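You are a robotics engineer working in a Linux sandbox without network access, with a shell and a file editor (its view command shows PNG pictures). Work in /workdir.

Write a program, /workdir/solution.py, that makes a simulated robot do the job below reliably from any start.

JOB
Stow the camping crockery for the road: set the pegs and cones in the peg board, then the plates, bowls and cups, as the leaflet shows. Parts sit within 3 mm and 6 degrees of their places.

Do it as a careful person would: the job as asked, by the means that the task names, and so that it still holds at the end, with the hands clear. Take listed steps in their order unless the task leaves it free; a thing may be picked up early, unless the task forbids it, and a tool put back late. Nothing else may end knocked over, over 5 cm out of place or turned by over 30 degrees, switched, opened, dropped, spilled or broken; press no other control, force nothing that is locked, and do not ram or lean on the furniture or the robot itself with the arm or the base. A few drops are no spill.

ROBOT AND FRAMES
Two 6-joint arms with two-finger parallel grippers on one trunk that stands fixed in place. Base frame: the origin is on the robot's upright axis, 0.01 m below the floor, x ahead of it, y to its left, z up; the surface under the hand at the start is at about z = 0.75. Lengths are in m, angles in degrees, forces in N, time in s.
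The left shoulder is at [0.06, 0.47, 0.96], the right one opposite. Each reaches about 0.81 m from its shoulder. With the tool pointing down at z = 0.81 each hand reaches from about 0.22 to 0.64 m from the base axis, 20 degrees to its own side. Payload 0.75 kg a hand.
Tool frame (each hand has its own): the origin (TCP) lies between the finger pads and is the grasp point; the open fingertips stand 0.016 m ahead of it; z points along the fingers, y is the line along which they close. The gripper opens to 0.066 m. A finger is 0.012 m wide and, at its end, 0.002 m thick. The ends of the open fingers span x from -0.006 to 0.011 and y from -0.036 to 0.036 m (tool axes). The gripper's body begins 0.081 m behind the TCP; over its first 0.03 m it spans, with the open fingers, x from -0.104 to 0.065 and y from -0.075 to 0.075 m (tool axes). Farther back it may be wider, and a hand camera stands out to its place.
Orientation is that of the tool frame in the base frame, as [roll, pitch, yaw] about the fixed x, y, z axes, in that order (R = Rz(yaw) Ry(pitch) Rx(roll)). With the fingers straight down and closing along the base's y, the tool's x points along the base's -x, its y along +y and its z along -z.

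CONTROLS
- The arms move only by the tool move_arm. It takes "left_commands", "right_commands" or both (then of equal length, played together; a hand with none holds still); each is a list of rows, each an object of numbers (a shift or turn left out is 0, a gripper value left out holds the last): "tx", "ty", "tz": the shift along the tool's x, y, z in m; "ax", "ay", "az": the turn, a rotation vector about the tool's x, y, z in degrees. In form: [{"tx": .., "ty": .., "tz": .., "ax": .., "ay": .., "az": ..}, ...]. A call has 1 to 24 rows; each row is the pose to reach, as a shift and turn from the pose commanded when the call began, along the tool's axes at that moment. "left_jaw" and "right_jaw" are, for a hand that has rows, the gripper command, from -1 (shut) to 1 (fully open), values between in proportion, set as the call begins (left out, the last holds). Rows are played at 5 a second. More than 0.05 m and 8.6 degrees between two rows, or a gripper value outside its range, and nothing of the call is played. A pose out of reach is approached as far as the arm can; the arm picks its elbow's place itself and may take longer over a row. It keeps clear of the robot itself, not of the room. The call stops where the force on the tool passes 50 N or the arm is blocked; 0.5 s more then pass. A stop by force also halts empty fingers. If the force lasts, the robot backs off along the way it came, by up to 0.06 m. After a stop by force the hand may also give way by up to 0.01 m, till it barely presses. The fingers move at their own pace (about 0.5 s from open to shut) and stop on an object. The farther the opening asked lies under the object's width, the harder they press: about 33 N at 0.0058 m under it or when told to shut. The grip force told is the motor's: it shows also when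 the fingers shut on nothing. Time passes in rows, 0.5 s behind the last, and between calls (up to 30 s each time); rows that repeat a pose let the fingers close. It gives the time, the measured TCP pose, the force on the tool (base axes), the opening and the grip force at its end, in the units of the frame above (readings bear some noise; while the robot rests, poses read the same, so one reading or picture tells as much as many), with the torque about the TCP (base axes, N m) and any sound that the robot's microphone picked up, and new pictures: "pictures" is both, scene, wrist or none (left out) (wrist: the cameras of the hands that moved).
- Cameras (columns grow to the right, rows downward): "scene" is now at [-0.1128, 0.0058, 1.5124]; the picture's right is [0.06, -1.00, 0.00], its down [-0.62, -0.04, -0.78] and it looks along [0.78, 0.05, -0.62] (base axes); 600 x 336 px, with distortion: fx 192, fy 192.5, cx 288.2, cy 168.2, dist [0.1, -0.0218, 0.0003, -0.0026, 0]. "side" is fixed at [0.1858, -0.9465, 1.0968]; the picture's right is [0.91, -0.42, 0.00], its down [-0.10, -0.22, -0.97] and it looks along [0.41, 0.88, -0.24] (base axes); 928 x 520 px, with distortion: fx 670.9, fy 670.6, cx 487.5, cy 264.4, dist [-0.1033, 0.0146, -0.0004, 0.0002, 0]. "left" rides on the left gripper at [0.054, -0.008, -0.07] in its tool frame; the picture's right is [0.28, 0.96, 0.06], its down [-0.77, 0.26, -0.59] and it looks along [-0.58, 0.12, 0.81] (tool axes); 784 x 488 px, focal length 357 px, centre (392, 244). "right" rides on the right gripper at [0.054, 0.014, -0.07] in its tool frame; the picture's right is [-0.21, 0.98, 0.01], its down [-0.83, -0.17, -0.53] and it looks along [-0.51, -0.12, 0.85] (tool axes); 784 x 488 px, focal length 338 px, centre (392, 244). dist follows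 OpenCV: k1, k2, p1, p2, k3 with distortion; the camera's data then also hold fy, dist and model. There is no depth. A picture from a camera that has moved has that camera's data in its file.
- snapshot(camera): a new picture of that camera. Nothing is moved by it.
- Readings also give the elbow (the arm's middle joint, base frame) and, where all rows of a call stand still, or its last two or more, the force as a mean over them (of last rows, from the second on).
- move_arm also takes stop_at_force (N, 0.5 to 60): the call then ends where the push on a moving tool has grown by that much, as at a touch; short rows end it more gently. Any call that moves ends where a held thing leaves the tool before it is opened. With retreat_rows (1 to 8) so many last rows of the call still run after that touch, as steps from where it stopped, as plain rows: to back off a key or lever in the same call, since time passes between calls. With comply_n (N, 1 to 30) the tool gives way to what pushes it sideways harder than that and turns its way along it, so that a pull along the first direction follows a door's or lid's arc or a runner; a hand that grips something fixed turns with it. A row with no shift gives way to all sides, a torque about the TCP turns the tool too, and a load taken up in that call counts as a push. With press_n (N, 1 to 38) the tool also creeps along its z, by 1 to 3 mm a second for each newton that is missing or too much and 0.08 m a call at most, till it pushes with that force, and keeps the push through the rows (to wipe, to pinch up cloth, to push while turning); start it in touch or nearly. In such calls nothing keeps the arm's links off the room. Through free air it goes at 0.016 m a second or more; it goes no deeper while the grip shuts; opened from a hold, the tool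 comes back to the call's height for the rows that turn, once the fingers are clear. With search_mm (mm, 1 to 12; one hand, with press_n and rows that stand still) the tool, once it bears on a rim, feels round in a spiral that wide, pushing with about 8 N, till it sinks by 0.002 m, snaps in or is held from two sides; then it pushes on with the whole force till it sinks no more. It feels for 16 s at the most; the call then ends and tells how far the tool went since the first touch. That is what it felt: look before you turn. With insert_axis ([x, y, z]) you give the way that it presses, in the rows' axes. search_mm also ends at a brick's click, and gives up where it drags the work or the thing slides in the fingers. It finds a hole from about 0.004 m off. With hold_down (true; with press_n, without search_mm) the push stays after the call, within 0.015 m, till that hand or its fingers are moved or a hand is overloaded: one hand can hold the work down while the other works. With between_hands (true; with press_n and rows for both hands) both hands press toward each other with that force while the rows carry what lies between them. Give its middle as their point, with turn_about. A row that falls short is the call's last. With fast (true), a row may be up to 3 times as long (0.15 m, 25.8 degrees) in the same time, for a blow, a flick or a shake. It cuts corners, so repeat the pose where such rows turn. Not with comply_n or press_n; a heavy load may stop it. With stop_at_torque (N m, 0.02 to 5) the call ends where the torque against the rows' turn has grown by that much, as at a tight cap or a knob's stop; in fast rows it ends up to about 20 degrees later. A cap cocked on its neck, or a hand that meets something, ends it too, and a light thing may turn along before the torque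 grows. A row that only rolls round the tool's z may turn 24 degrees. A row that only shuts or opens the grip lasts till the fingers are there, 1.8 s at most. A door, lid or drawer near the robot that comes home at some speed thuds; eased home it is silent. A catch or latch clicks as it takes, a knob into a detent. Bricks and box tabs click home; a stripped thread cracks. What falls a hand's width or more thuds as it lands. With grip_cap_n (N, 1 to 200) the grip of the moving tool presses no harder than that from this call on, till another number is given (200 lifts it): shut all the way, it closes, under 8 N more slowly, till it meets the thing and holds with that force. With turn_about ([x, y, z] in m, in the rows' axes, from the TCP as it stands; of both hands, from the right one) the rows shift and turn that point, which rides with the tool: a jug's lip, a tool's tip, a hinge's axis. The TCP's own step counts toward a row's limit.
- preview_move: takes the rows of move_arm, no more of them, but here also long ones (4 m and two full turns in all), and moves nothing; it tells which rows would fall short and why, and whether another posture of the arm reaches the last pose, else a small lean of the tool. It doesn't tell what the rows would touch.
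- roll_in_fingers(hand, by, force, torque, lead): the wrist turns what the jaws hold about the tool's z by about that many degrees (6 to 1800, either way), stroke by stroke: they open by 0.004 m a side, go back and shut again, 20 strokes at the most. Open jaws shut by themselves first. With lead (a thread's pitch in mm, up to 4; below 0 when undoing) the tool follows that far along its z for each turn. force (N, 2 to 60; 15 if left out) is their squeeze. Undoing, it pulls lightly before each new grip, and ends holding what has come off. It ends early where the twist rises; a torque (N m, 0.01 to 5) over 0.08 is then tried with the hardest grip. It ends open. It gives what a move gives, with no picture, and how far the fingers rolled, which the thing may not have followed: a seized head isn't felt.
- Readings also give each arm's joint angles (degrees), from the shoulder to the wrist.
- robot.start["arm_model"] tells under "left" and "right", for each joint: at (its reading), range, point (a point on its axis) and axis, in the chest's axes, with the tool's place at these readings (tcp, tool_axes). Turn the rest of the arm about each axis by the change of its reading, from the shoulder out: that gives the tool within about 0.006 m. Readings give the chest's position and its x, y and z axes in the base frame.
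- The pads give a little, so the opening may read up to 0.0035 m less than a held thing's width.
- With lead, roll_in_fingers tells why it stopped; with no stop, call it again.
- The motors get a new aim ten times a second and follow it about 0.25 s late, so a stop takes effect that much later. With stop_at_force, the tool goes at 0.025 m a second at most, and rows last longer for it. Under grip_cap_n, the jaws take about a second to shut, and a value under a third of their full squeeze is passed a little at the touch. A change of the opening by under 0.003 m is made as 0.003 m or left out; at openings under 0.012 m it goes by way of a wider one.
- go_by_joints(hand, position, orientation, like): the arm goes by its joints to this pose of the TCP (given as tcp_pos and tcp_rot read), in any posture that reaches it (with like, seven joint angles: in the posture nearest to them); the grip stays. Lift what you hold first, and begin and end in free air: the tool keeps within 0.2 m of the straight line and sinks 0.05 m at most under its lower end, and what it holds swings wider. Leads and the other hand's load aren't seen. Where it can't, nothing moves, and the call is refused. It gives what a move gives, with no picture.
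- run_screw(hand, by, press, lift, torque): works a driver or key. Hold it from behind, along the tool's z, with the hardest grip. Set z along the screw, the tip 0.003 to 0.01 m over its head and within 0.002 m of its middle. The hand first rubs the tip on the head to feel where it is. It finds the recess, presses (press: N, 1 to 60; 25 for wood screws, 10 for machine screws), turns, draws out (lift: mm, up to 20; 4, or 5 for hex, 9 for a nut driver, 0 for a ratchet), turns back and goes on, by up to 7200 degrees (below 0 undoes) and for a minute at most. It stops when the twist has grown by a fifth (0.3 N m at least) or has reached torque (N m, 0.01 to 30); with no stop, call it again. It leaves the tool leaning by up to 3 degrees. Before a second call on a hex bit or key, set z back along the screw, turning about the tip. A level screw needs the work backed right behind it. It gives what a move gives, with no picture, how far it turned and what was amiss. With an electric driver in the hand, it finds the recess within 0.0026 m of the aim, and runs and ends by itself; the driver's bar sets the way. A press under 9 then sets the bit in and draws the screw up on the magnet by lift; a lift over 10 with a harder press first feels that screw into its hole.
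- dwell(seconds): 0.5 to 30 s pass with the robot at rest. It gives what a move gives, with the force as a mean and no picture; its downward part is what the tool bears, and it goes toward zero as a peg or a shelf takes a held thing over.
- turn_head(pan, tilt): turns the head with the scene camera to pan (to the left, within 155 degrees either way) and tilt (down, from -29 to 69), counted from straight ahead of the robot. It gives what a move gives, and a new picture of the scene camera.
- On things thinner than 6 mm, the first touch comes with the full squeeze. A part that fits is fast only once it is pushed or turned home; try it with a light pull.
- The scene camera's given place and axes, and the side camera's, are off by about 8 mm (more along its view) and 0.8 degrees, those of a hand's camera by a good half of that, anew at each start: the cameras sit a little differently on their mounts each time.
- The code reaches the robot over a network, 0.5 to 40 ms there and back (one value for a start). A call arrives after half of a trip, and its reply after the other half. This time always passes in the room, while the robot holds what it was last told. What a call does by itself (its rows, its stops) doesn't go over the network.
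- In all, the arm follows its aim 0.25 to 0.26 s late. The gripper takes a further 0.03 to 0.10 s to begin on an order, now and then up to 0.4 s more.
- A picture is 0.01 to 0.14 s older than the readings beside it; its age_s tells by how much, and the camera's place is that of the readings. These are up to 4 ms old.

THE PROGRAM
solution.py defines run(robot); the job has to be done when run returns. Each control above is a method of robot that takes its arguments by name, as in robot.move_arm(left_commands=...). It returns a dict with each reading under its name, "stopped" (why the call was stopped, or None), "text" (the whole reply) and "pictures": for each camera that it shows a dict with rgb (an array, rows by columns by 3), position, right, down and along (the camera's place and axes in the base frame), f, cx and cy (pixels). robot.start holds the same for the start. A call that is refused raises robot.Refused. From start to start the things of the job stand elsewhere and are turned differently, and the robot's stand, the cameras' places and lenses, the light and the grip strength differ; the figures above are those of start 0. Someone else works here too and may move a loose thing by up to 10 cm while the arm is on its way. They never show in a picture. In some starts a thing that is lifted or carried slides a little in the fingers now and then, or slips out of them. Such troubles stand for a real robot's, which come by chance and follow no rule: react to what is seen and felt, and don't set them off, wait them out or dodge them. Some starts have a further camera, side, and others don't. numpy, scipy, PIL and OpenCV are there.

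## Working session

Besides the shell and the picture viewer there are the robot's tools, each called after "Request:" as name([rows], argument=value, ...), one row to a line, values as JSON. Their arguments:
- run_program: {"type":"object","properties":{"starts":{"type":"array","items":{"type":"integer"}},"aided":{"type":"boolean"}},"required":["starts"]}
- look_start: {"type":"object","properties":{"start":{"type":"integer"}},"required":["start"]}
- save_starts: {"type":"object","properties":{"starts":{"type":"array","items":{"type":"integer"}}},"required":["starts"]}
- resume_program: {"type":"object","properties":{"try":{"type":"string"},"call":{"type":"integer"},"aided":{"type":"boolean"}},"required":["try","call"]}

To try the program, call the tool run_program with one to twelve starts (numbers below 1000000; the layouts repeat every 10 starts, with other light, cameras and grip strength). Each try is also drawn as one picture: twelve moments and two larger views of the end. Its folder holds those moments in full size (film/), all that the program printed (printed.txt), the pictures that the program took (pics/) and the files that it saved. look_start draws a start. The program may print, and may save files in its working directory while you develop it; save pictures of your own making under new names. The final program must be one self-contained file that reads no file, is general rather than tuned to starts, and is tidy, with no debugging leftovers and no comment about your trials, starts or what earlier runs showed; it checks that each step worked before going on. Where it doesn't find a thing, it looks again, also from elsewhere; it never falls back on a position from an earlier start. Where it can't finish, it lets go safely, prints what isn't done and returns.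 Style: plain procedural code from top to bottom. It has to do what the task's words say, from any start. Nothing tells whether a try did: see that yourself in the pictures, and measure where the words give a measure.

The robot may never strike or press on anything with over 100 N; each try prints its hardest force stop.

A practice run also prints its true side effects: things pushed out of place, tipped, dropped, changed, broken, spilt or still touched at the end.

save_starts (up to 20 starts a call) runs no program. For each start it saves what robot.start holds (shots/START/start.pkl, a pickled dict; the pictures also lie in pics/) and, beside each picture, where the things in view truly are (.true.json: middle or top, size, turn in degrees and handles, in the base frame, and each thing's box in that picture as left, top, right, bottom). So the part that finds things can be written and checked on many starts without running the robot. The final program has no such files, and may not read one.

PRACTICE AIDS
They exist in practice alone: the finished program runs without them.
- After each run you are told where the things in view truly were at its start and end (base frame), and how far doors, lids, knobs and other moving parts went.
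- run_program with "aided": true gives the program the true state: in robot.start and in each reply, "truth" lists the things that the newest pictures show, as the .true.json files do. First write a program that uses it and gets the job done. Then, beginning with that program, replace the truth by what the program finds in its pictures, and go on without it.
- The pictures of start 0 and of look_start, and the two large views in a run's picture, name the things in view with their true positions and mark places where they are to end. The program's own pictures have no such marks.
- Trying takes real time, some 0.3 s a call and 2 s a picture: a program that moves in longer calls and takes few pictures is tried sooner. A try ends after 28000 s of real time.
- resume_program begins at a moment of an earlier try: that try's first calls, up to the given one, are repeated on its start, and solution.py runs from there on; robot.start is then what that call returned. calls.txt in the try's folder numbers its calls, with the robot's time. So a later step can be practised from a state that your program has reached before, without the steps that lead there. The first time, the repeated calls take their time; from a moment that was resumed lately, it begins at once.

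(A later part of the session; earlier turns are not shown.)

```bash
cd /workdir && cat src/a_head.py src/b_arm.py
```

```text
"""Stow the camping crockery: pegs, cones, plates, bowls and cups, as the leaflet shows."""
from itertools import product
from operator import itemgetter
from types import SimpleNamespace as Record

import cv2
import numpy as np
from scipy.optimize import least_squares
from scipy.spatial import cKDTree
from scipy.spatial.transform import Rotation

MM = 0.001
DEG = np.pi / 180
UP = np.array([0.0, 0.0, 1.0])
norm, inv, first_of = np.linalg.norm, np.linalg.inv, itemgetter(0)

# The kit at its nominal size; its true scale is measured on the board.
TABLE_Z = 0.75
PITCH = 0.055
BOARD_HALF = np.array([0.12, 0.175])
BOARD_THICKNESS = 0.018
HOLE_RADIUS = 0.0043
PIN = 0.0137
PINNED = ('peg', 'cone')
DISHES = ('plate', 'bowl')
HOLES = [(col, row) for row in range(4) for col in range(6)]

# The hand, in the tool frame; a finger's y is counted from its pad.
OPENING = 0.066
HAND_LENGTH = 0.2
REACH = 0.594
FINGER_END = MM * np.array([[8.44, 0.05, 16.26], [-1.53, 0.05, 16.26], [8.44, 1.52, 16.26], [-1.53, 1.52, 16.26],
                            [15.69, 3.33, -20], [-7.89, 3.33, -20], [15.69, 17.61, -20], [-7.89, 17.61, -20]])
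FINGER_ROOT = np.r_[FINGER_END[4:], MM * np.array([[33, 7, -55], [33, 30, -55], [-16, 7, -66], [-16, 30, -66]])]


class Trouble(Exception):
    """A step could not be done."""


# ---------------------------------------------------------------- geometry

def unit(v):
    return v / np.maximum(norm(v, axis=-1, keepdims=True), 1e-12)


def rotation(vector):
    return cv2.Rodrigues(np.asarray(vector, float))[0]


def rotation_vector(matrix):
    return Rotation.from_matrix(matrix[:3, :3]).as_rotvec()


def frame(position=(0, 0, 0), axes=np.eye(3)):
    pose = np.eye(4)
    pose[:3, :3], pose[:3, 3] = axes, position
    return pose


def small_move(six):
    return frame(six[:3], rotation(six[3:]))


def as_six(pose):
    return np.r_[pose[:3, 3], rotation_vector(pose)]


def turn_about(point, vector):
    axes = rotation(vector)
    return frame(point - axes @ point, axes)


def shifted(pose, by):
    return frame(by) @ pose


def transform(pose, points):
    return points @ pose[:3, :3].T + pose[:3, 3]


def heading(angle):
    return np.array([np.cos(angle), np.sin(angle), 0.0])


def tool_pose(position, azimuth, tilt, roll=0.0):
    """Fingers down, then leaning toward the azimuth by tilt and rolled about themselves."""
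    return frame(position, rotation(UP * azimuth) @ rotation([0, np.pi - tilt, 0]) @ rotation(UP * roll))


def between(a, b, part):
    turn = rotation(part * rotation_vector(inv(a) @ b))
    return frame(a[:3, 3] + part * (b[:3, 3] - a[:3, 3]), a[:3, :3] @ turn)


def turn_onto(a, b):
    """The shortest rotation vector that takes direction a to direction b."""
    cross = np.cross(a, b)
    return unit(cross) * np.arctan2(norm(cross), a @ b)


# ---------------------------------------------------------------- arms

JOINTS = [0, 1, 3, 4, 5, 6]
SAG = DEG * np.array([0, -0.95, -0.2, 0, -0.15, 0])
FRICTION = DEG * np.array([0.1, 0.9, 0.3, 0.2, 0.2, 0.2])
LAG_NOISE = DEG * np.array([0.07, 0.2, 0.3, 0.25, 0.2, 0.25])
LAG_DOUBT = DEG * np.array([0.05, 0.25, 0.25, 0.15, 0.2, 0.1, 0.04, 0.2, 0.12, 0.06, 0.08, 0.06])
COMMAND_DOUBT = np.array([0.005, 0.005, 0.008, 0.01, 0.01, 0.01])


def make_arm(start, name):
    model = start['arm_model'][name]
    chest = np.array(start['chest position'])
    arm = Record(name=name, side=1 if name == 'left' else -1,
                 axes=unit(np.array(model['axis'])[JOINTS]), points=np.array(model['point'])[JOINTS] + chest,
                 rest=DEG * np.array(model['at'])[JOINTS], limits=DEG * np.array(model['range'])[JOINTS],
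                 tool=frame(model['tcp'] + chest, Rotation.from_matrix(np.array(model['tool_axes']).T).as_matrix()),
                 offsets=np.zeros(6), base_shift=np.zeros(3), lag=np.r_[SAG, FRICTION], way=np.zeros(6),
                 doubt=np.diag(np.r_[COMMAND_DOUBT, LAG_DOUBT] ** 2), held=None, sightings=[], finger_edges=None)
    arm.shoulder = arm.points[1]
    read_arm(arm, start)
    arm.command = shifted(arm.reading, 0.006 * UP)
    arm.mount = arm.given_mount = inv(arm.reading) @ camera_frame(start['pictures'][name])
    return arm


def forward(arm, joints):
    """The tool's pose, its Jacobian and the joints' places."""
    pose, axes, points = np.eye(4), [], []
    for axis, point, angle in zip(arm.axes, arm.points, joints - arm.rest):
        axes.append(pose[:3, :3] @ axis)
        points.append(transform(pose, point))
        pose = pose @ turn_about(point, axis * angle)
    pose, axes, points = pose @ arm.tool, np.array(axes), np.array(points)
    return pose, np.r_[np.cross(axes, pose[:3, 3] - points).T, axes.T], points


def pose_error(goal, pose):
    return np.r_[goal[:3, 3] - pose[:3, 3], rotation_vector(goal[:3, :3] @ pose[:3, :3].T)]


def true_pose(arm, joints):
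    return shifted(forward(arm, joints + arm.offsets)[0], arm.base_shift)


def joints_for(arm, goal, near):
    """The joint readings at which the tool truly stands at the goal; a straight wrist may miss its azimuth."""
    goal, joints = shifted(goal, -arm.base_shift), near
    weights, stay = np.array([1, 1, 1, 0.1, 0.1, 0.003]), np.diag([0, 0, 0, 3e-5, 0, 0])
    for _ in range(40):
        pose, jacobian, _ = forward(arm, joints + arm.offsets)
        weighted = jacobian.T * weights
        step = np.linalg.solve(weighted @ jacobian + stay + 1e-5 * np.eye(6), weighted @ pose_error(goal, pose) + stay @ (near - joints))
        joints = joints + step * min(1, 0.3 / max(np.abs(step).max(), 1e-9))
        if np.abs(step).max() < 1e-4:
            break
    return joints


def wrist_offset(arm, pose):
    return pose[:3, 3] - HAND_LENGTH * pose[:3, 2] - arm.shoulder - arm.base_shift


def within_reach(arm, pose, reach=REACH):
    """The pose, drawn level toward the shoulder as far as needed."""
    wrist = wrist_offset(arm, pose)
    excess = norm(wrist[:2]) - np.sqrt(max(reach ** 2 - wrist[2] ** 2, 0.04))
    return shifted(pose, -max(excess, 0) * unit(wrist * [1, 1, 0]))


def bearing(arm, point):
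    return np.arctan2(*(point - arm.shoulder - arm.base_shift)[1::-1])


def read_arm(arm, reply):
    axes = Rotation.from_euler('xyz', reply[arm.name + '_tcp_rot'], degrees=True).as_matrix()
    arm.reading = frame(reply[arm.name + '_tcp_pos'], axes)
    joints = DEG * np.array(reply[arm.name + '_joint angles'])[JOINTS]
    pose, jacobian, _ = forward(arm, joints)
    weighted = jacobian.T * np.array([30, 30, 30, 1, 1, 1])
    arm.joints = joints + np.linalg.solve(weighted @ jacobian + np.eye(6), weighted @ pose_error(arm.reading, pose))
    arm.pose = true_pose(arm, arm.joints)
    arm.gap, arm.squeeze = reply[arm.name + '_finger_gap'], reply[arm.name + '_gripper_force']
    arm.force = np.array(reply[arm.name + '_wrist_force'])
    if arm.held:
        arm.held.pose = arm.pose @ arm.grip


def lag_terms(arm, joints, way):
    """The matrix that turns sag and friction into how far each joint's command has to lead it."""
    pose, _, points = forward(arm, joints)
    out = heading(bearing(arm, points[4]))
    weight = np.ones(6)
    weight[1] = np.array([0.8, 1.02, 0.43]) @ (np.array([points[2], points[4], pose[:3, 3]]) - arm.shoulder) @ out
    return np.c_[np.diag(weight), np.diag(weight * way)]


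def learn_lag(arm, commanded, moved):
    """Kalman update of the commanded pose, which no reading tells, and of sag and friction."""
    jacobian = forward(arm, commanded)[1]
    terms = lag_terms(arm, arm.joints, arm.way)
    model = np.c_[-np.linalg.solve(jacobian.T @ jacobian + 1e-5 * np.eye(6), jacobian.T), terms][moved]
    surprise = (commanded - arm.joints - terms @ arm.lag)[moved]
    arm.doubt = arm.doubt + np.diag(np.r_[0.02 * COMMAND_DOUBT, 0.2 * LAG_DOUBT[:6], 0.05 * LAG_DOUBT[6:]] ** 2)
    spread = model @ arm.doubt @ model.T + np.diag(LAG_NOISE[moved] ** 2)
    if surprise @ np.linalg.solve(spread, surprise) > 60:
        arm.doubt[:6, :6] += np.diag(COMMAND_DOUBT ** 2)
        return
    gain = arm.doubt @ model.T @ inv(spread)
    change = gain @ surprise
    arm.doubt = arm.doubt - gain @ model @ arm.doubt
    arm.command = frame(arm.command[:3, 3] + change[:3], rotation(change[3:6]) @ arm.command[:3, :3])
    arm.lag = arm.lag + change[6:]


def lose(thing):
    """Note that a part has to be looked for, beginning where it last was."""
    if thing.holder:
        thing.holder.held = None
    thing.last = thing.pose[:3, 3]
    thing.pose = thing.holder = thing.place = None


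def send(w, arm, commands, **options):
    """One call of move_arm through the given commanded poses."""
    rows = [as_six(inv(arm.command) @ command) / [1, 1, 1, DEG, DEG, DEG] for command in commands]
    rows = [dict(zip(('tx', 'ty', 'tz', 'ax', 'ay', 'az'), map(float, row))) for row in rows]
    try:
        reply = w.robot.move_arm(**{arm.name + '_commands': rows}, **options)
    except w.robot.Refused as refusal:
        raise Trouble(f'a move was refused ({refusal})') from None
    for each in w.arms:
        read_arm(each, reply)
    arm.command = commands[-1]
    if 'sound' in reply['text']: print('SOUND', LOG.n, [l for l in reply['text'].split('\n') if 'sound' in l])  #DEV
    dropped = arm.held and (arm.gap < 0.4 * arm.held_gap or 'left the tool' in reply['text'])
    if reply['stopped'] or 'out of reach' in reply['text']:
        print('STOP', LOG.n, reply['stopped'], [v for k, v in reply.items() if 'reach' in k], six([arm.gap]), six(arm.pose[:3, 3]), reply['time_s'])  #DEV
        leading = forward(arm, arm.joints + lag_terms(arm, arm.joints, arm.way) @ arm.lag)[0]
        arm.command = arm.reading if reply['stopped'] else leading
        arm.doubt[:6, :6] += np.diag((2 * COMMAND_DOUBT) ** 2)
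    elif not dropped:
        return
    if dropped:
        lose(arm.held)
    raise Trouble('it slipped out of the fingers' if dropped else reply['stopped'] or 'the arm did not get there')


def eased(a, b, pace):
    """Poses from a to b, at most pace apart, that begin and end gently."""
    length = max(norm(b[:3, 3] - a[:3, 3]), min(pace, 0.035) * norm(rotation_vector(inv(a) @ b)) / (6 * DEG), 1e-6)
    count = 1
    while True:
        steps = np.minimum(pace, 0.002 * 2.7 ** np.minimum(np.arange(count) + 0.5, np.arange(count)[::-1]))
        if steps.sum() >= length:
            return [between(a, b, part) for part in np.cumsum(steps) / steps.sum()]
        count += 1


def follow(w, arm, path, free=True):
    """Play a path of joint readings, each joint's command leading by its sag and friction."""
    commands, before = [], arm.joints
    way0, n0 = arm.way, LOG.n  #DEV
    for index, joints in enumerate(path):
        step = joints - (path[index - 1] if index else before)
        way = np.clip(arm.way + step / (0.02 * DEG), -1, 1)
        slack = [joints - step] if abs(way[1] - arm.way[1]) > 0.5 and np.abs(step).max() < DEG else []
        arm.way = way
        for goal in slack + [joints]:
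            commanded = goal + lag_terms(arm, goal, way) @ arm.lag
            last, command = commands[-1] if commands else arm.command, forward(arm, commanded)[0]
            change = as_six(inv(last) @ command)
            parts = int(max(norm(change[:3]) / 0.048, norm(change[3:]) / (8 * DEG))) + 1
            commands += [between(last, command, (k + 1) / parts) for k in range(parts)]
    for first in range(0, len(commands), 24):
        send(w, arm, commands[first:first + 24])
    _pk.dump((n0, LOG.n, arm.name, before, np.array(path), arm.joints, way0, arm.way, arm.lag, commanded, free, forward(arm, arm.joints)[1], bool(arm.held)), open('moves.pkl', 'ab'))  #DEV
    moved = (np.abs(arm.way) > 0.99) & (np.abs(np.array(path) - before).max(0) > 0.1 * DEG)
    if free and moved.any():
        learn_lag(arm, commanded, moved)


def line_path(arm, joints, goal, pace=0.03):
    path = [joints]
    for step in eased(true_pose(arm, joints), goal, pace):
        path.append(joints_for(arm, within_reach(arm, step, REACH + 0.006), path[-1]))
    return path[1:]


def move(w, arm, *goals, pace=0.03, **options):
    """Take the tool in straight lines through the goals."""
    path = [arm.joints]
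    for goal in goals:
        path += line_path(arm, path[-1], goal, pace)
    follow(w, arm, path[1:], **options)


def set_jaw(w, arm, opening, rows=3, **options):
    jaw = float(np.clip(2 * opening / OPENING - 1, -1, 1))
    send(w, arm, [arm.command] * rows, **{arm.name + '_jaw': jaw}, **options)
```

```bash
cd /workdir && cat src/g_handle.py
```

```text
# ---------------------------------------------------------------- choosing grips

PAD = np.array([0.0035, 0, 0.006])
TIP = np.array([0.0035, 0, 0.0163])
JAW_OPENING = {'peg': 0.028, 'cone': OPENING, 'plate': 0.018, 'bowl': 0.02, 'cup': OPENING}
SQUEEZE = {'peg': 200, 'cone': 200, 'plate': 200, 'bowl': 200, 'cup': 16}
BACK_OFF = frame([0, 0, -0.045])
TOO_AWKWARD = 12


def nested(w, pose):
    """Whether a dish at this pose sits in one that is stowed."""
    return any(other.place and other.kind in DISHES and norm(pose[:3, 3] - other.place.pose[:3, 3] - 0.014 * UP) < 0.011 for other in w.things)


def is_near(pose, target):
    return norm((pose - target)[:3, 3]) < 0.012 and pose[2, 2] > np.cos(10 * DEG)


def grips(w, thing, source, target):
    """Ways to hold a part: a cost, and the tool's pose in the part's frame before and after the fingers shut."""
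    shape = profile(w, thing)
    if thing.kind in DISHES:
        wall = unit(shape[1] - shape[0])
        depth = 0.013 + NESTING[thing.kind] if nested(w, source) else 0.0115 if nested(w, target) else 0.019
        radius, height = shape[1] - (depth + PAD[2] - TIP[2]) * wall - [1.8 * MM * (1 - nested(w, source)), 0]
        on_rim = {(extra, roll): tool_pose([-radius, 0, height], 0, np.arctan2(*wall) + extra * DEG, roll * DEG) @ frame(-PAD)
                  for extra in ([0] if is_near(source, target) else range(-8, 41, 8)) for roll in (-90, 90)}
        return [(min((extra / 14) ** 2, abs(extra) / 8), pose, on_rim[0, roll]) for (extra, roll), pose in on_rim.items()]
    height = {'peg': 0.047 * w.scale, 'cone': 0.016, 'cup': shape[-1, 1] - 0.015}[thing.kind]
    across = {tilt: tool_pose(UP * height, 0, tilt * DEG) @ frame(-PAD) for tilt in range(-66, 73, 6)}
    return [(((tilt - 15) / 45) ** 2, pose, pose) for tilt, pose in across.items()]


def best_side(w, arm, thing, pose, grip):
    """From which side of the part, standing or lying at this pose, the hand best holds it: (cost, tool pose)."""
    axis, options = pose[:3, 2], []
    upright = abs(axis[2]) > 0.9 or thing.kind in DISHES
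    level = unit(np.cross(axis, heading(bearing(arm, pose[:3, 3])) if upright else UP))
    facing = frame(pose[:3, 3], np.c_[np.cross(level, axis), level, axis])
    for turn in range(-175, 176, 7) if upright else (0, 180):
        tool = facing @ frame(axes=rotation(UP * turn * DEG)) @ grip
        if not upright:
            tips = transform(tool, FINGER_END[:2])
            tool = shifted(tool, UP * max(0, (level_under(w, tips) - tips[:, 2]).max() + 1.5 * MM))
        options.append((posture(arm, tool)[1] if tool[2, 2] < -0.25 else np.inf, tool))
    stack = [each for each in w.things if each is thing or each.pose is not None and norm(each.pose[:2, 3] - pose[:2, 3]) < 0.01]
    return cheapest(options, lambda tool: posture(arm, tool @ BACK_OFF)[1] / 4 + crowding(
        w, arm, [between(tool, tool @ BACK_OFF, part) for part in (0, 0.3, 0.6, 1)], JAW_OPENING[thing.kind], stack))


def plan_carry(w, thing, source, place):
    """The best way to take a part from a pose to a place in one grip: its cost, the arm and the tool's poses."""
    best, target = Record(cost=TOO_AWKWARD, arm=None), place.pose
    for arm, (cost, loose, shut) in product(w.arms, sorted(grips(w, thing, source, target), key=first_of)):
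        if max(norm((pose[:3, 3] - arm.shoulder)[:2]) for pose in (source, target)) < 0.86 and cost < best.cost:
            put_cost, put = best_side(w, arm, thing, target, shut)
            if cost + put_cost < best.cost:
                take_cost, take = best_side(w, arm, thing, source, loose)
                if cost + put_cost + take_cost < best.cost:
                    best = Record(cost=cost + put_cost + take_cost, arm=arm, thing=thing, place=place,
                                  take=take, held=take @ inv(loose) @ shut, put=put)
    return best


def free_spare_holes(w):
    return [spare for spare in w.spare_holes if gap_to_parts(w, spare.pose[None, :3, 3] + 0.01 * UP) > 0.029]


def plan_step(w, things, place):
    """The next carry that brings one of the parts to the place, or to a spare hole from which another grip does."""
    direct = min((plan_carry(w, thing, thing.pose, place) for thing in things), key=lambda carry: carry.cost)
    best = direct.cost if direct.arm else np.inf, direct
    for spare in free_spare_holes(w) if things[0].kind in PINNED else []:
        if best[0] > 3:
            onward = plan_carry(w, things[0], spare.pose, place)
            for thing in things if onward.arm else []:
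                carry = plan_carry(w, thing, thing.pose, spare)
                if carry.arm:
                    best = min(best, (2.5 + max(carry.cost, onward.cost), carry), key=first_of)
    if not best[1].arm:
        for thing in things:
            w.ruled_out.append(Record(**vars(thing)))
            lose(thing)
        raise Trouble('no grip takes it to its place')
    return best[1]


# ---------------------------------------------------------------- taking and putting

IN_FINGERS = np.array([4 * MM, MM, 4 * MM, 3 * DEG, 8 * DEG, 3 * DEG])


def offset_from(pose, target):
    """How far a part lies beside its target and above it, and by what angle it leans."""
    return norm(pose[:2, 3] - target[:2, 3]), pose[2, 3] - target[2, 3], norm(turn_onto(pose[:3, 2], target[:3, 2]))


def settle(w, arm, goal, point, tolerance):
    """Correct the tool's pose until a point that rides with it stands within tolerance over its goal."""
    for _ in range(4):
        miss = transform(arm.pose, point) - transform(goal, point)
        print('   settle', six(miss))  #DEV
        if norm(miss * [1, 1, 0.4]) < tolerance:
            return
        move(w, arm, goal, pace=0.008)


def take(w, carry):
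    """Pick the part up, after checking that it still is where it was seen."""
    arm, thing = carry.arm, carry.thing
    set_jaw(w, arm, JAW_OPENING[thing.kind], 1, grip_cap_n=SQUEEZE[thing.kind])
    travel(w, arm, carry.take @ BACK_OFF)
    views = [snapshot(w, arm)]
    starts = [shifted(thing.pose, MM * np.array([x, y, 0])) for x, y in product((0, -5, 5), repeat=2)]
    pose, share = best_fit(w, thing, views, starts, LOOSE * [0.6, 0.6, 0.6, 0.1, 0.1, 0.1])
    print('  before grip', LOG.n, six(pose_error(pose, thing.pose)), '%.2f %.2f' % (share, likeness(w, thing, views, pose[None])[0])); mark(w, views[0], thing, pose)  #DEV
    if share < 0.65:
        lose(thing)
        raise Trouble('it is not where it was')
    shift = pose[:3, 3] - thing.pose[:3, 3]
    thing.pose, goal = shifted(thing.pose, shift), shifted(carry.take, shift)
    move(w, arm, goal, pace=0.015)
    settle(w, arm, goal, PAD, 1.5 * MM)
    grip = inv(carry.held) @ carry.take @ inv(arm.pose) @ thing.pose
    set_jaw(w, arm, 0, 5)
    print('  shut', LOG.n, six([arm.gap]), arm.squeeze, six(pose_error(arm.pose, goal)))  #DEV
    grip[1, 3] = (inv(shifted(carry.held, shift)) @ thing.pose)[1, 3]
    if arm.gap < (0.8 * MM if thing.kind in DISHES else profile(w, thing)[0, 0]):
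        lose(thing)
        raise Trouble('the fingers shut on nothing')
    arm.held, arm.grip, arm.held_gap, arm.taken_at, thing.holder = thing, grip, arm.gap, arm.pose, arm


def see_held(w, arm):
    """Measure with both cameras how the part lies in the fingers; tells whether they could."""
    thing, views = arm.held, both_views(w)
    pad = transform(arm.pose, PAD)
    starts = [shifted(turn_about(pad, arm.pose[:3, 1] * turn * DEG) @ thing.pose, UP * rise * MM)
              for turn, rise in product((0, -10, 10, -22, 22, -36, 36), (0, -5, -10, -15, -20, -25, 5))]
    pose, share = best_fit(w, thing, views, starts, IN_FINGERS, axes=arm.pose[:3, :3].T, pivot=pad)
    if thing.kind in PINNED:
        starts = [pose @ frame(UP * along * MM) for along in (0, -6, -12, -18)]
        pose, share = best_fit(w, thing, views, starts, IN_FINGERS, 0.96, axes=arm.pose[:3, :3].T, pivot=pad)
    print('  held', LOG.n, six(as_six(frame(-PAD) @ inv(arm.pose) @ pose @ inv(arm.grip) @ frame(PAD))), '%.2f %.2f' % (share, likeness(w, thing, views, pose[None])[0]), *[v.fix for v in views], six([arm.gap])); [mark(w, v, thing, pose) for v in views]  #DEV
    if share > 0.6:
        thing.pose, arm.grip = pose, inv(arm.pose) @ pose
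    return share > 0.6


def tool_over(arm, near, target, height):
    """The tool's pose, turned least from near, that holds the part upright at a height over the target."""
    tool = frame(axes=rotation(turn_onto((near @ arm.grip)[:3, 2], target[:3, 2]))) @ near
    return shifted(tool, target[:3, 3] + UP * height - (tool @ arm.grip)[:3, 3])


# Heights over its place at which a part arrives, is lined up, and is checked on its way down.
DESCENTS = {'peg': (30, 17, 11, 5, -2), 'cone': (30, 17, 11, 5, -2), 'plate': (90, 54, 35, 18, 8, 3, 0),
            'bowl': (90, 34, 18, 8, 3, 0), 'cup': (60, 15, 3, -1)}


def release_height(w, carry):
    """How high over its place a dish has to be let go, so that the fingers don't touch the dish under it."""
    if carry.is_stack or not nested(w, carry.place.pose):
        return -np.inf
    foot, rim = profile(w, carry.thing)
    wall, tip = unit(rim - foot), transform(inv(carry.arm.grip), TIP)
    depth = (rim - [norm(tip[:2]), tip[2]]) @ wall
    return (depth + 3 * MM) / wall[1] - NESTING[carry.thing.kind] * w.scale


def lower(w, carry):
    """Let the part down into its place, aiming anew at each step, till it is there or something holds it up."""
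    arm, thing, target = carry.arm, carry.thing, carry.place.pose
    heights = np.unique(np.maximum(MM * w.scale * np.array(DESCENTS[thing.kind][1:]), release_height(w, carry)))[::-1]
    height = offset_from(thing.pose, target)[1]
    if thing.kind in PINNED and height > 6 * MM:
        height = heights[0]
    heights = heights[min(np.sum(heights > height + 3 * MM), len(heights) - 2):]
    lead = transform(arm.grip, -UP * PIN * w.scale) if thing.kind in PINNED else middle(w, thing, arm.grip)
    settle(w, arm, tool_over(arm, carry.put, target, heights[0]), lead, 0.9 * MM)
    for height in heights[1:]:
        for _ in range(3):
            move(w, arm, tool_over(arm, carry.put, target, height), pace=0.003, free=False)
            print('   down', six([height]), six(transform(arm.pose, lead) - target[:3, 3])[:2], six(offset_from(thing.pose, target)[1:2]), arm.force)  #DEV
            if offset_from(thing.pose, target)[1] < max(height, 0) + 2 * MM:
                break
        else:
            return


def has_slid(carry):
    """Whether the part, as it lies in the fingers now, needs the hand elsewhere than planned."""
    change = pose_error(tool_over(carry.arm, carry.put, carry.place.pose, 0), carry.put)
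    return norm(change[:3]) > 0.012 or norm(change[3:]) > 8 * DEG


def bring_over(w, carry):
    arm, target = carry.arm, carry.place.pose
    move(w, arm, shifted(arm.pose, 0.025 * UP), pace=0.005, free=False)
    if has_slid(carry):
        cost, side = best_side(w, arm, carry.thing, target, inv(arm.grip))
        print('  new side %.1f' % cost)  #DEV
        if cost > TOO_AWKWARD:
            raise Trouble('it lies askew in the fingers')
        carry.put = side
    travel(w, arm, within_reach(arm, tool_over(arm, carry.put, target, MM * DESCENTS[carry.thing.kind][0]), REACH - MM))


def watch(w, carry, turn=0):
    way = [between(carry.arm.pose, carry.put, 0.5), carry.put, carry.put @ BACK_OFF]
    look_at(w, partner(w, carry.arm), carry.place.pose[:3, 3] + 0.03 * UP, turn=turn, passing=way)


def is_down(w, carry, tolerance):
    beside, above, _ = offset_from(carry.thing.pose, carry.place.pose)
    print('  at', six(carry.thing.pose[:3, 3] - carry.place.pose[:3, 3]), 'lean %.1f' % (_ / DEG), six([release_height(w, carry)]))  #DEV
    height = release_height(w, carry)
    ceiling = max(height + 2.5 * MM, np.clip(5 * tolerance, 4 * MM, 9 * MM))
    return height - 1.5 * MM < above < ceiling and beside < (5 * MM if carry.thing.kind in PINNED else tolerance)


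def put(w, carry):
    """Set the held part down at its place, watched by the other hand."""
    if is_near(carry.thing.pose, carry.place.pose):
        carry.put = tool_over(carry.arm, carry.arm.pose, carry.place.pose, 0)
        move(w, carry.arm, shifted(carry.arm.pose, 0.006 * UP), pace=0.003, free=False)
    else:
        bring_over(w, carry)
    watch(w, carry)
    turns = [36, -36]
    for tolerance in MM * np.array([0.7, 0.7, 0.9, 1.1, 1.3, 1.6, 2, 4]):
        while not see_held(w, carry.arm):
            if not turns:
                raise Trouble('it cannot be made out in the fingers')
            watch(w, carry, turns.pop())
        if is_down(w, carry, tolerance):
            return
        if has_slid(carry):
            bring_over(w, carry)
            watch(w, carry)
        else:
            lower(w, carry)
    raise Trouble('it does not go into its place')


def see_at_rest(w, arm, thing):
    """Measure with both cameras where a part has come to rest."""
    if thing.kind not in PINNED:
        look_at(w, arm, middle(w, thing), 0.23)
    views = both_views(w)
    starts = [shifted(frame(thing.pose[:3, 3]), MM * np.array([x, y, z])) for x, y, z in product((0, -3, 3), (0, -3, 3), (-1, -7))]
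    thing.pose, share = best_fit(w, thing, views, starts, LOOSE)
    print('  put', LOG.n, '%.2f %.2f' % (share, likeness(w, thing, views, thing.pose[None])[0]), *[v.fix for v in views]); [mark(w, v, thing, thing.pose) for v in views]  #DEV
    if share < 0.65:
        lose(thing)
        raise Trouble('it did not stay where it was put')


def let_go(w, arm):
    """Ease the squeeze, open the fingers and draw back."""
    thing = arm.held
    arm.held = thing.holder = None
    set_jaw(w, arm, 0, grip_cap_n=1)
    set_jaw(w, arm, JAW_OPENING[thing.kind])
    move(w, arm, arm.pose @ BACK_OFF, pace=0.012)
    see_at_rest(w, arm, thing)


def press_level(w, arm, thing, target):
    """With the fingertips, push down the high side of a dish that leans in the one under it."""
    radius, height = MM * w.scale * np.array(FLOORS[thing.kind])
    spot = shifted(target, UP * (height - 4 * MM) - (radius - 0.014) * unit(thing.pose[:3, 2] * [1, 1, 0]))
    cost, goal = min((best_side(w, arm, thing, spot, tool_pose(0 * UP, 0, tilt * DEG) @ frame(-TIP)) for tilt in range(0, 46, 9)), key=first_of)
    print('  press', LOG.n, 'cost %.1f' % cost, six(thing.pose[:3, 3] - target[:3, 3]), thing.pose[:3, 2])  #DEV
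    if cost < TOO_AWKWARD:
        set_jaw(w, arm, 0)
        travel(w, arm, shifted(goal, 0.035 * UP))
        move(w, arm, goal, shifted(goal, 0.035 * UP), pace=0.003, free=False)
        see_at_rest(w, arm, thing)


def rise(w, arm):
    """Get a hand up and out from between the parts."""
    if arm.pose[2, 3] < w.board[2, 3] + 0.1:
        back = arm.pose if arm.held else arm.pose @ BACK_OFF
        move(w, arm, back, shifted(back, UP * max(0, w.board[2, 3] + 0.12 - back[2, 3])), pace=0.012, free=False)


def put_down(w, arm):
    """Lower a part that cannot be set in any place to where it was taken from."""
    rise(w, arm)
    travel(w, arm, within_reach(arm, shifted(arm.taken_at, 0.04 * UP), REACH - MM))
    points = transform(arm.pose, np.r_[load_points(w, arm), [TIP]])
    move(w, arm, shifted(arm.pose, -UP * min(0.04, (points[:, 2] - level_under(w, points)).min())), pace=0.004, free=False)


def carry_out(w, carry):
    """Take the part to its place; if it will not go there, set it back."""
    arm, source = carry.arm, Record(pose=carry.thing.pose)
    carry.is_stack = nested(w, source.pose)
    take(w, carry)
    for carry.place in (carry.place, carry.place, source):
        try:
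            put(w, carry)
            break
        except Trouble as trouble:
            if not arm.held:
                raise
            print('TROUBLE held', LOG.n, trouble)  #DEV
            rise(w, arm)
            find_board(w, look_round(w, partner(w, arm), w.board[:3, 3]))
    else:
        put_down(w, arm)
    let_go(w, arm)
    if nested(w, carry.place.pose) and offset_from(carry.thing.pose, carry.place.pose)[2] > 2.2 * DEG:
        press_level(w, arm, carry.thing, carry.place.pose)
```

```bash
cd /workdir && python3 - <<'E'
from ed import sub
import inspect
print(open('ed.py').read())
E
cat strip.py | head -30
```

```text
def sub(f,a,b):
    s=open(f).read(); assert s.count(a)==1,(f,a,s.count(a)); open(f,'w').write(s.replace(a,b))
def cut(f,a,b,new):
    s=open(f).read(); i=s.index(a); j=s.index(b,i) if b else len(s); open(f,'w').write(s[:i]+new+s[j:])

import sys,cv2,numpy as np,glob
x,y,h=map(int,sys.argv[1:4]); ims=[]
for f in sys.argv[4:]:
    im=cv2.resize(cv2.imread(f)[y-h:y+h,x-h:x+h],(310,310),interpolation=cv2.INTER_CUBIC); cv2.line(im,(155,0),(155,310),(255,0,255)); cv2.putText(im,f.split('/')[-1],(5,18),0,.5,(0,255,255),1); ims.append(im)
cv2.imwrite('v/a.png',np.hstack(ims))
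```

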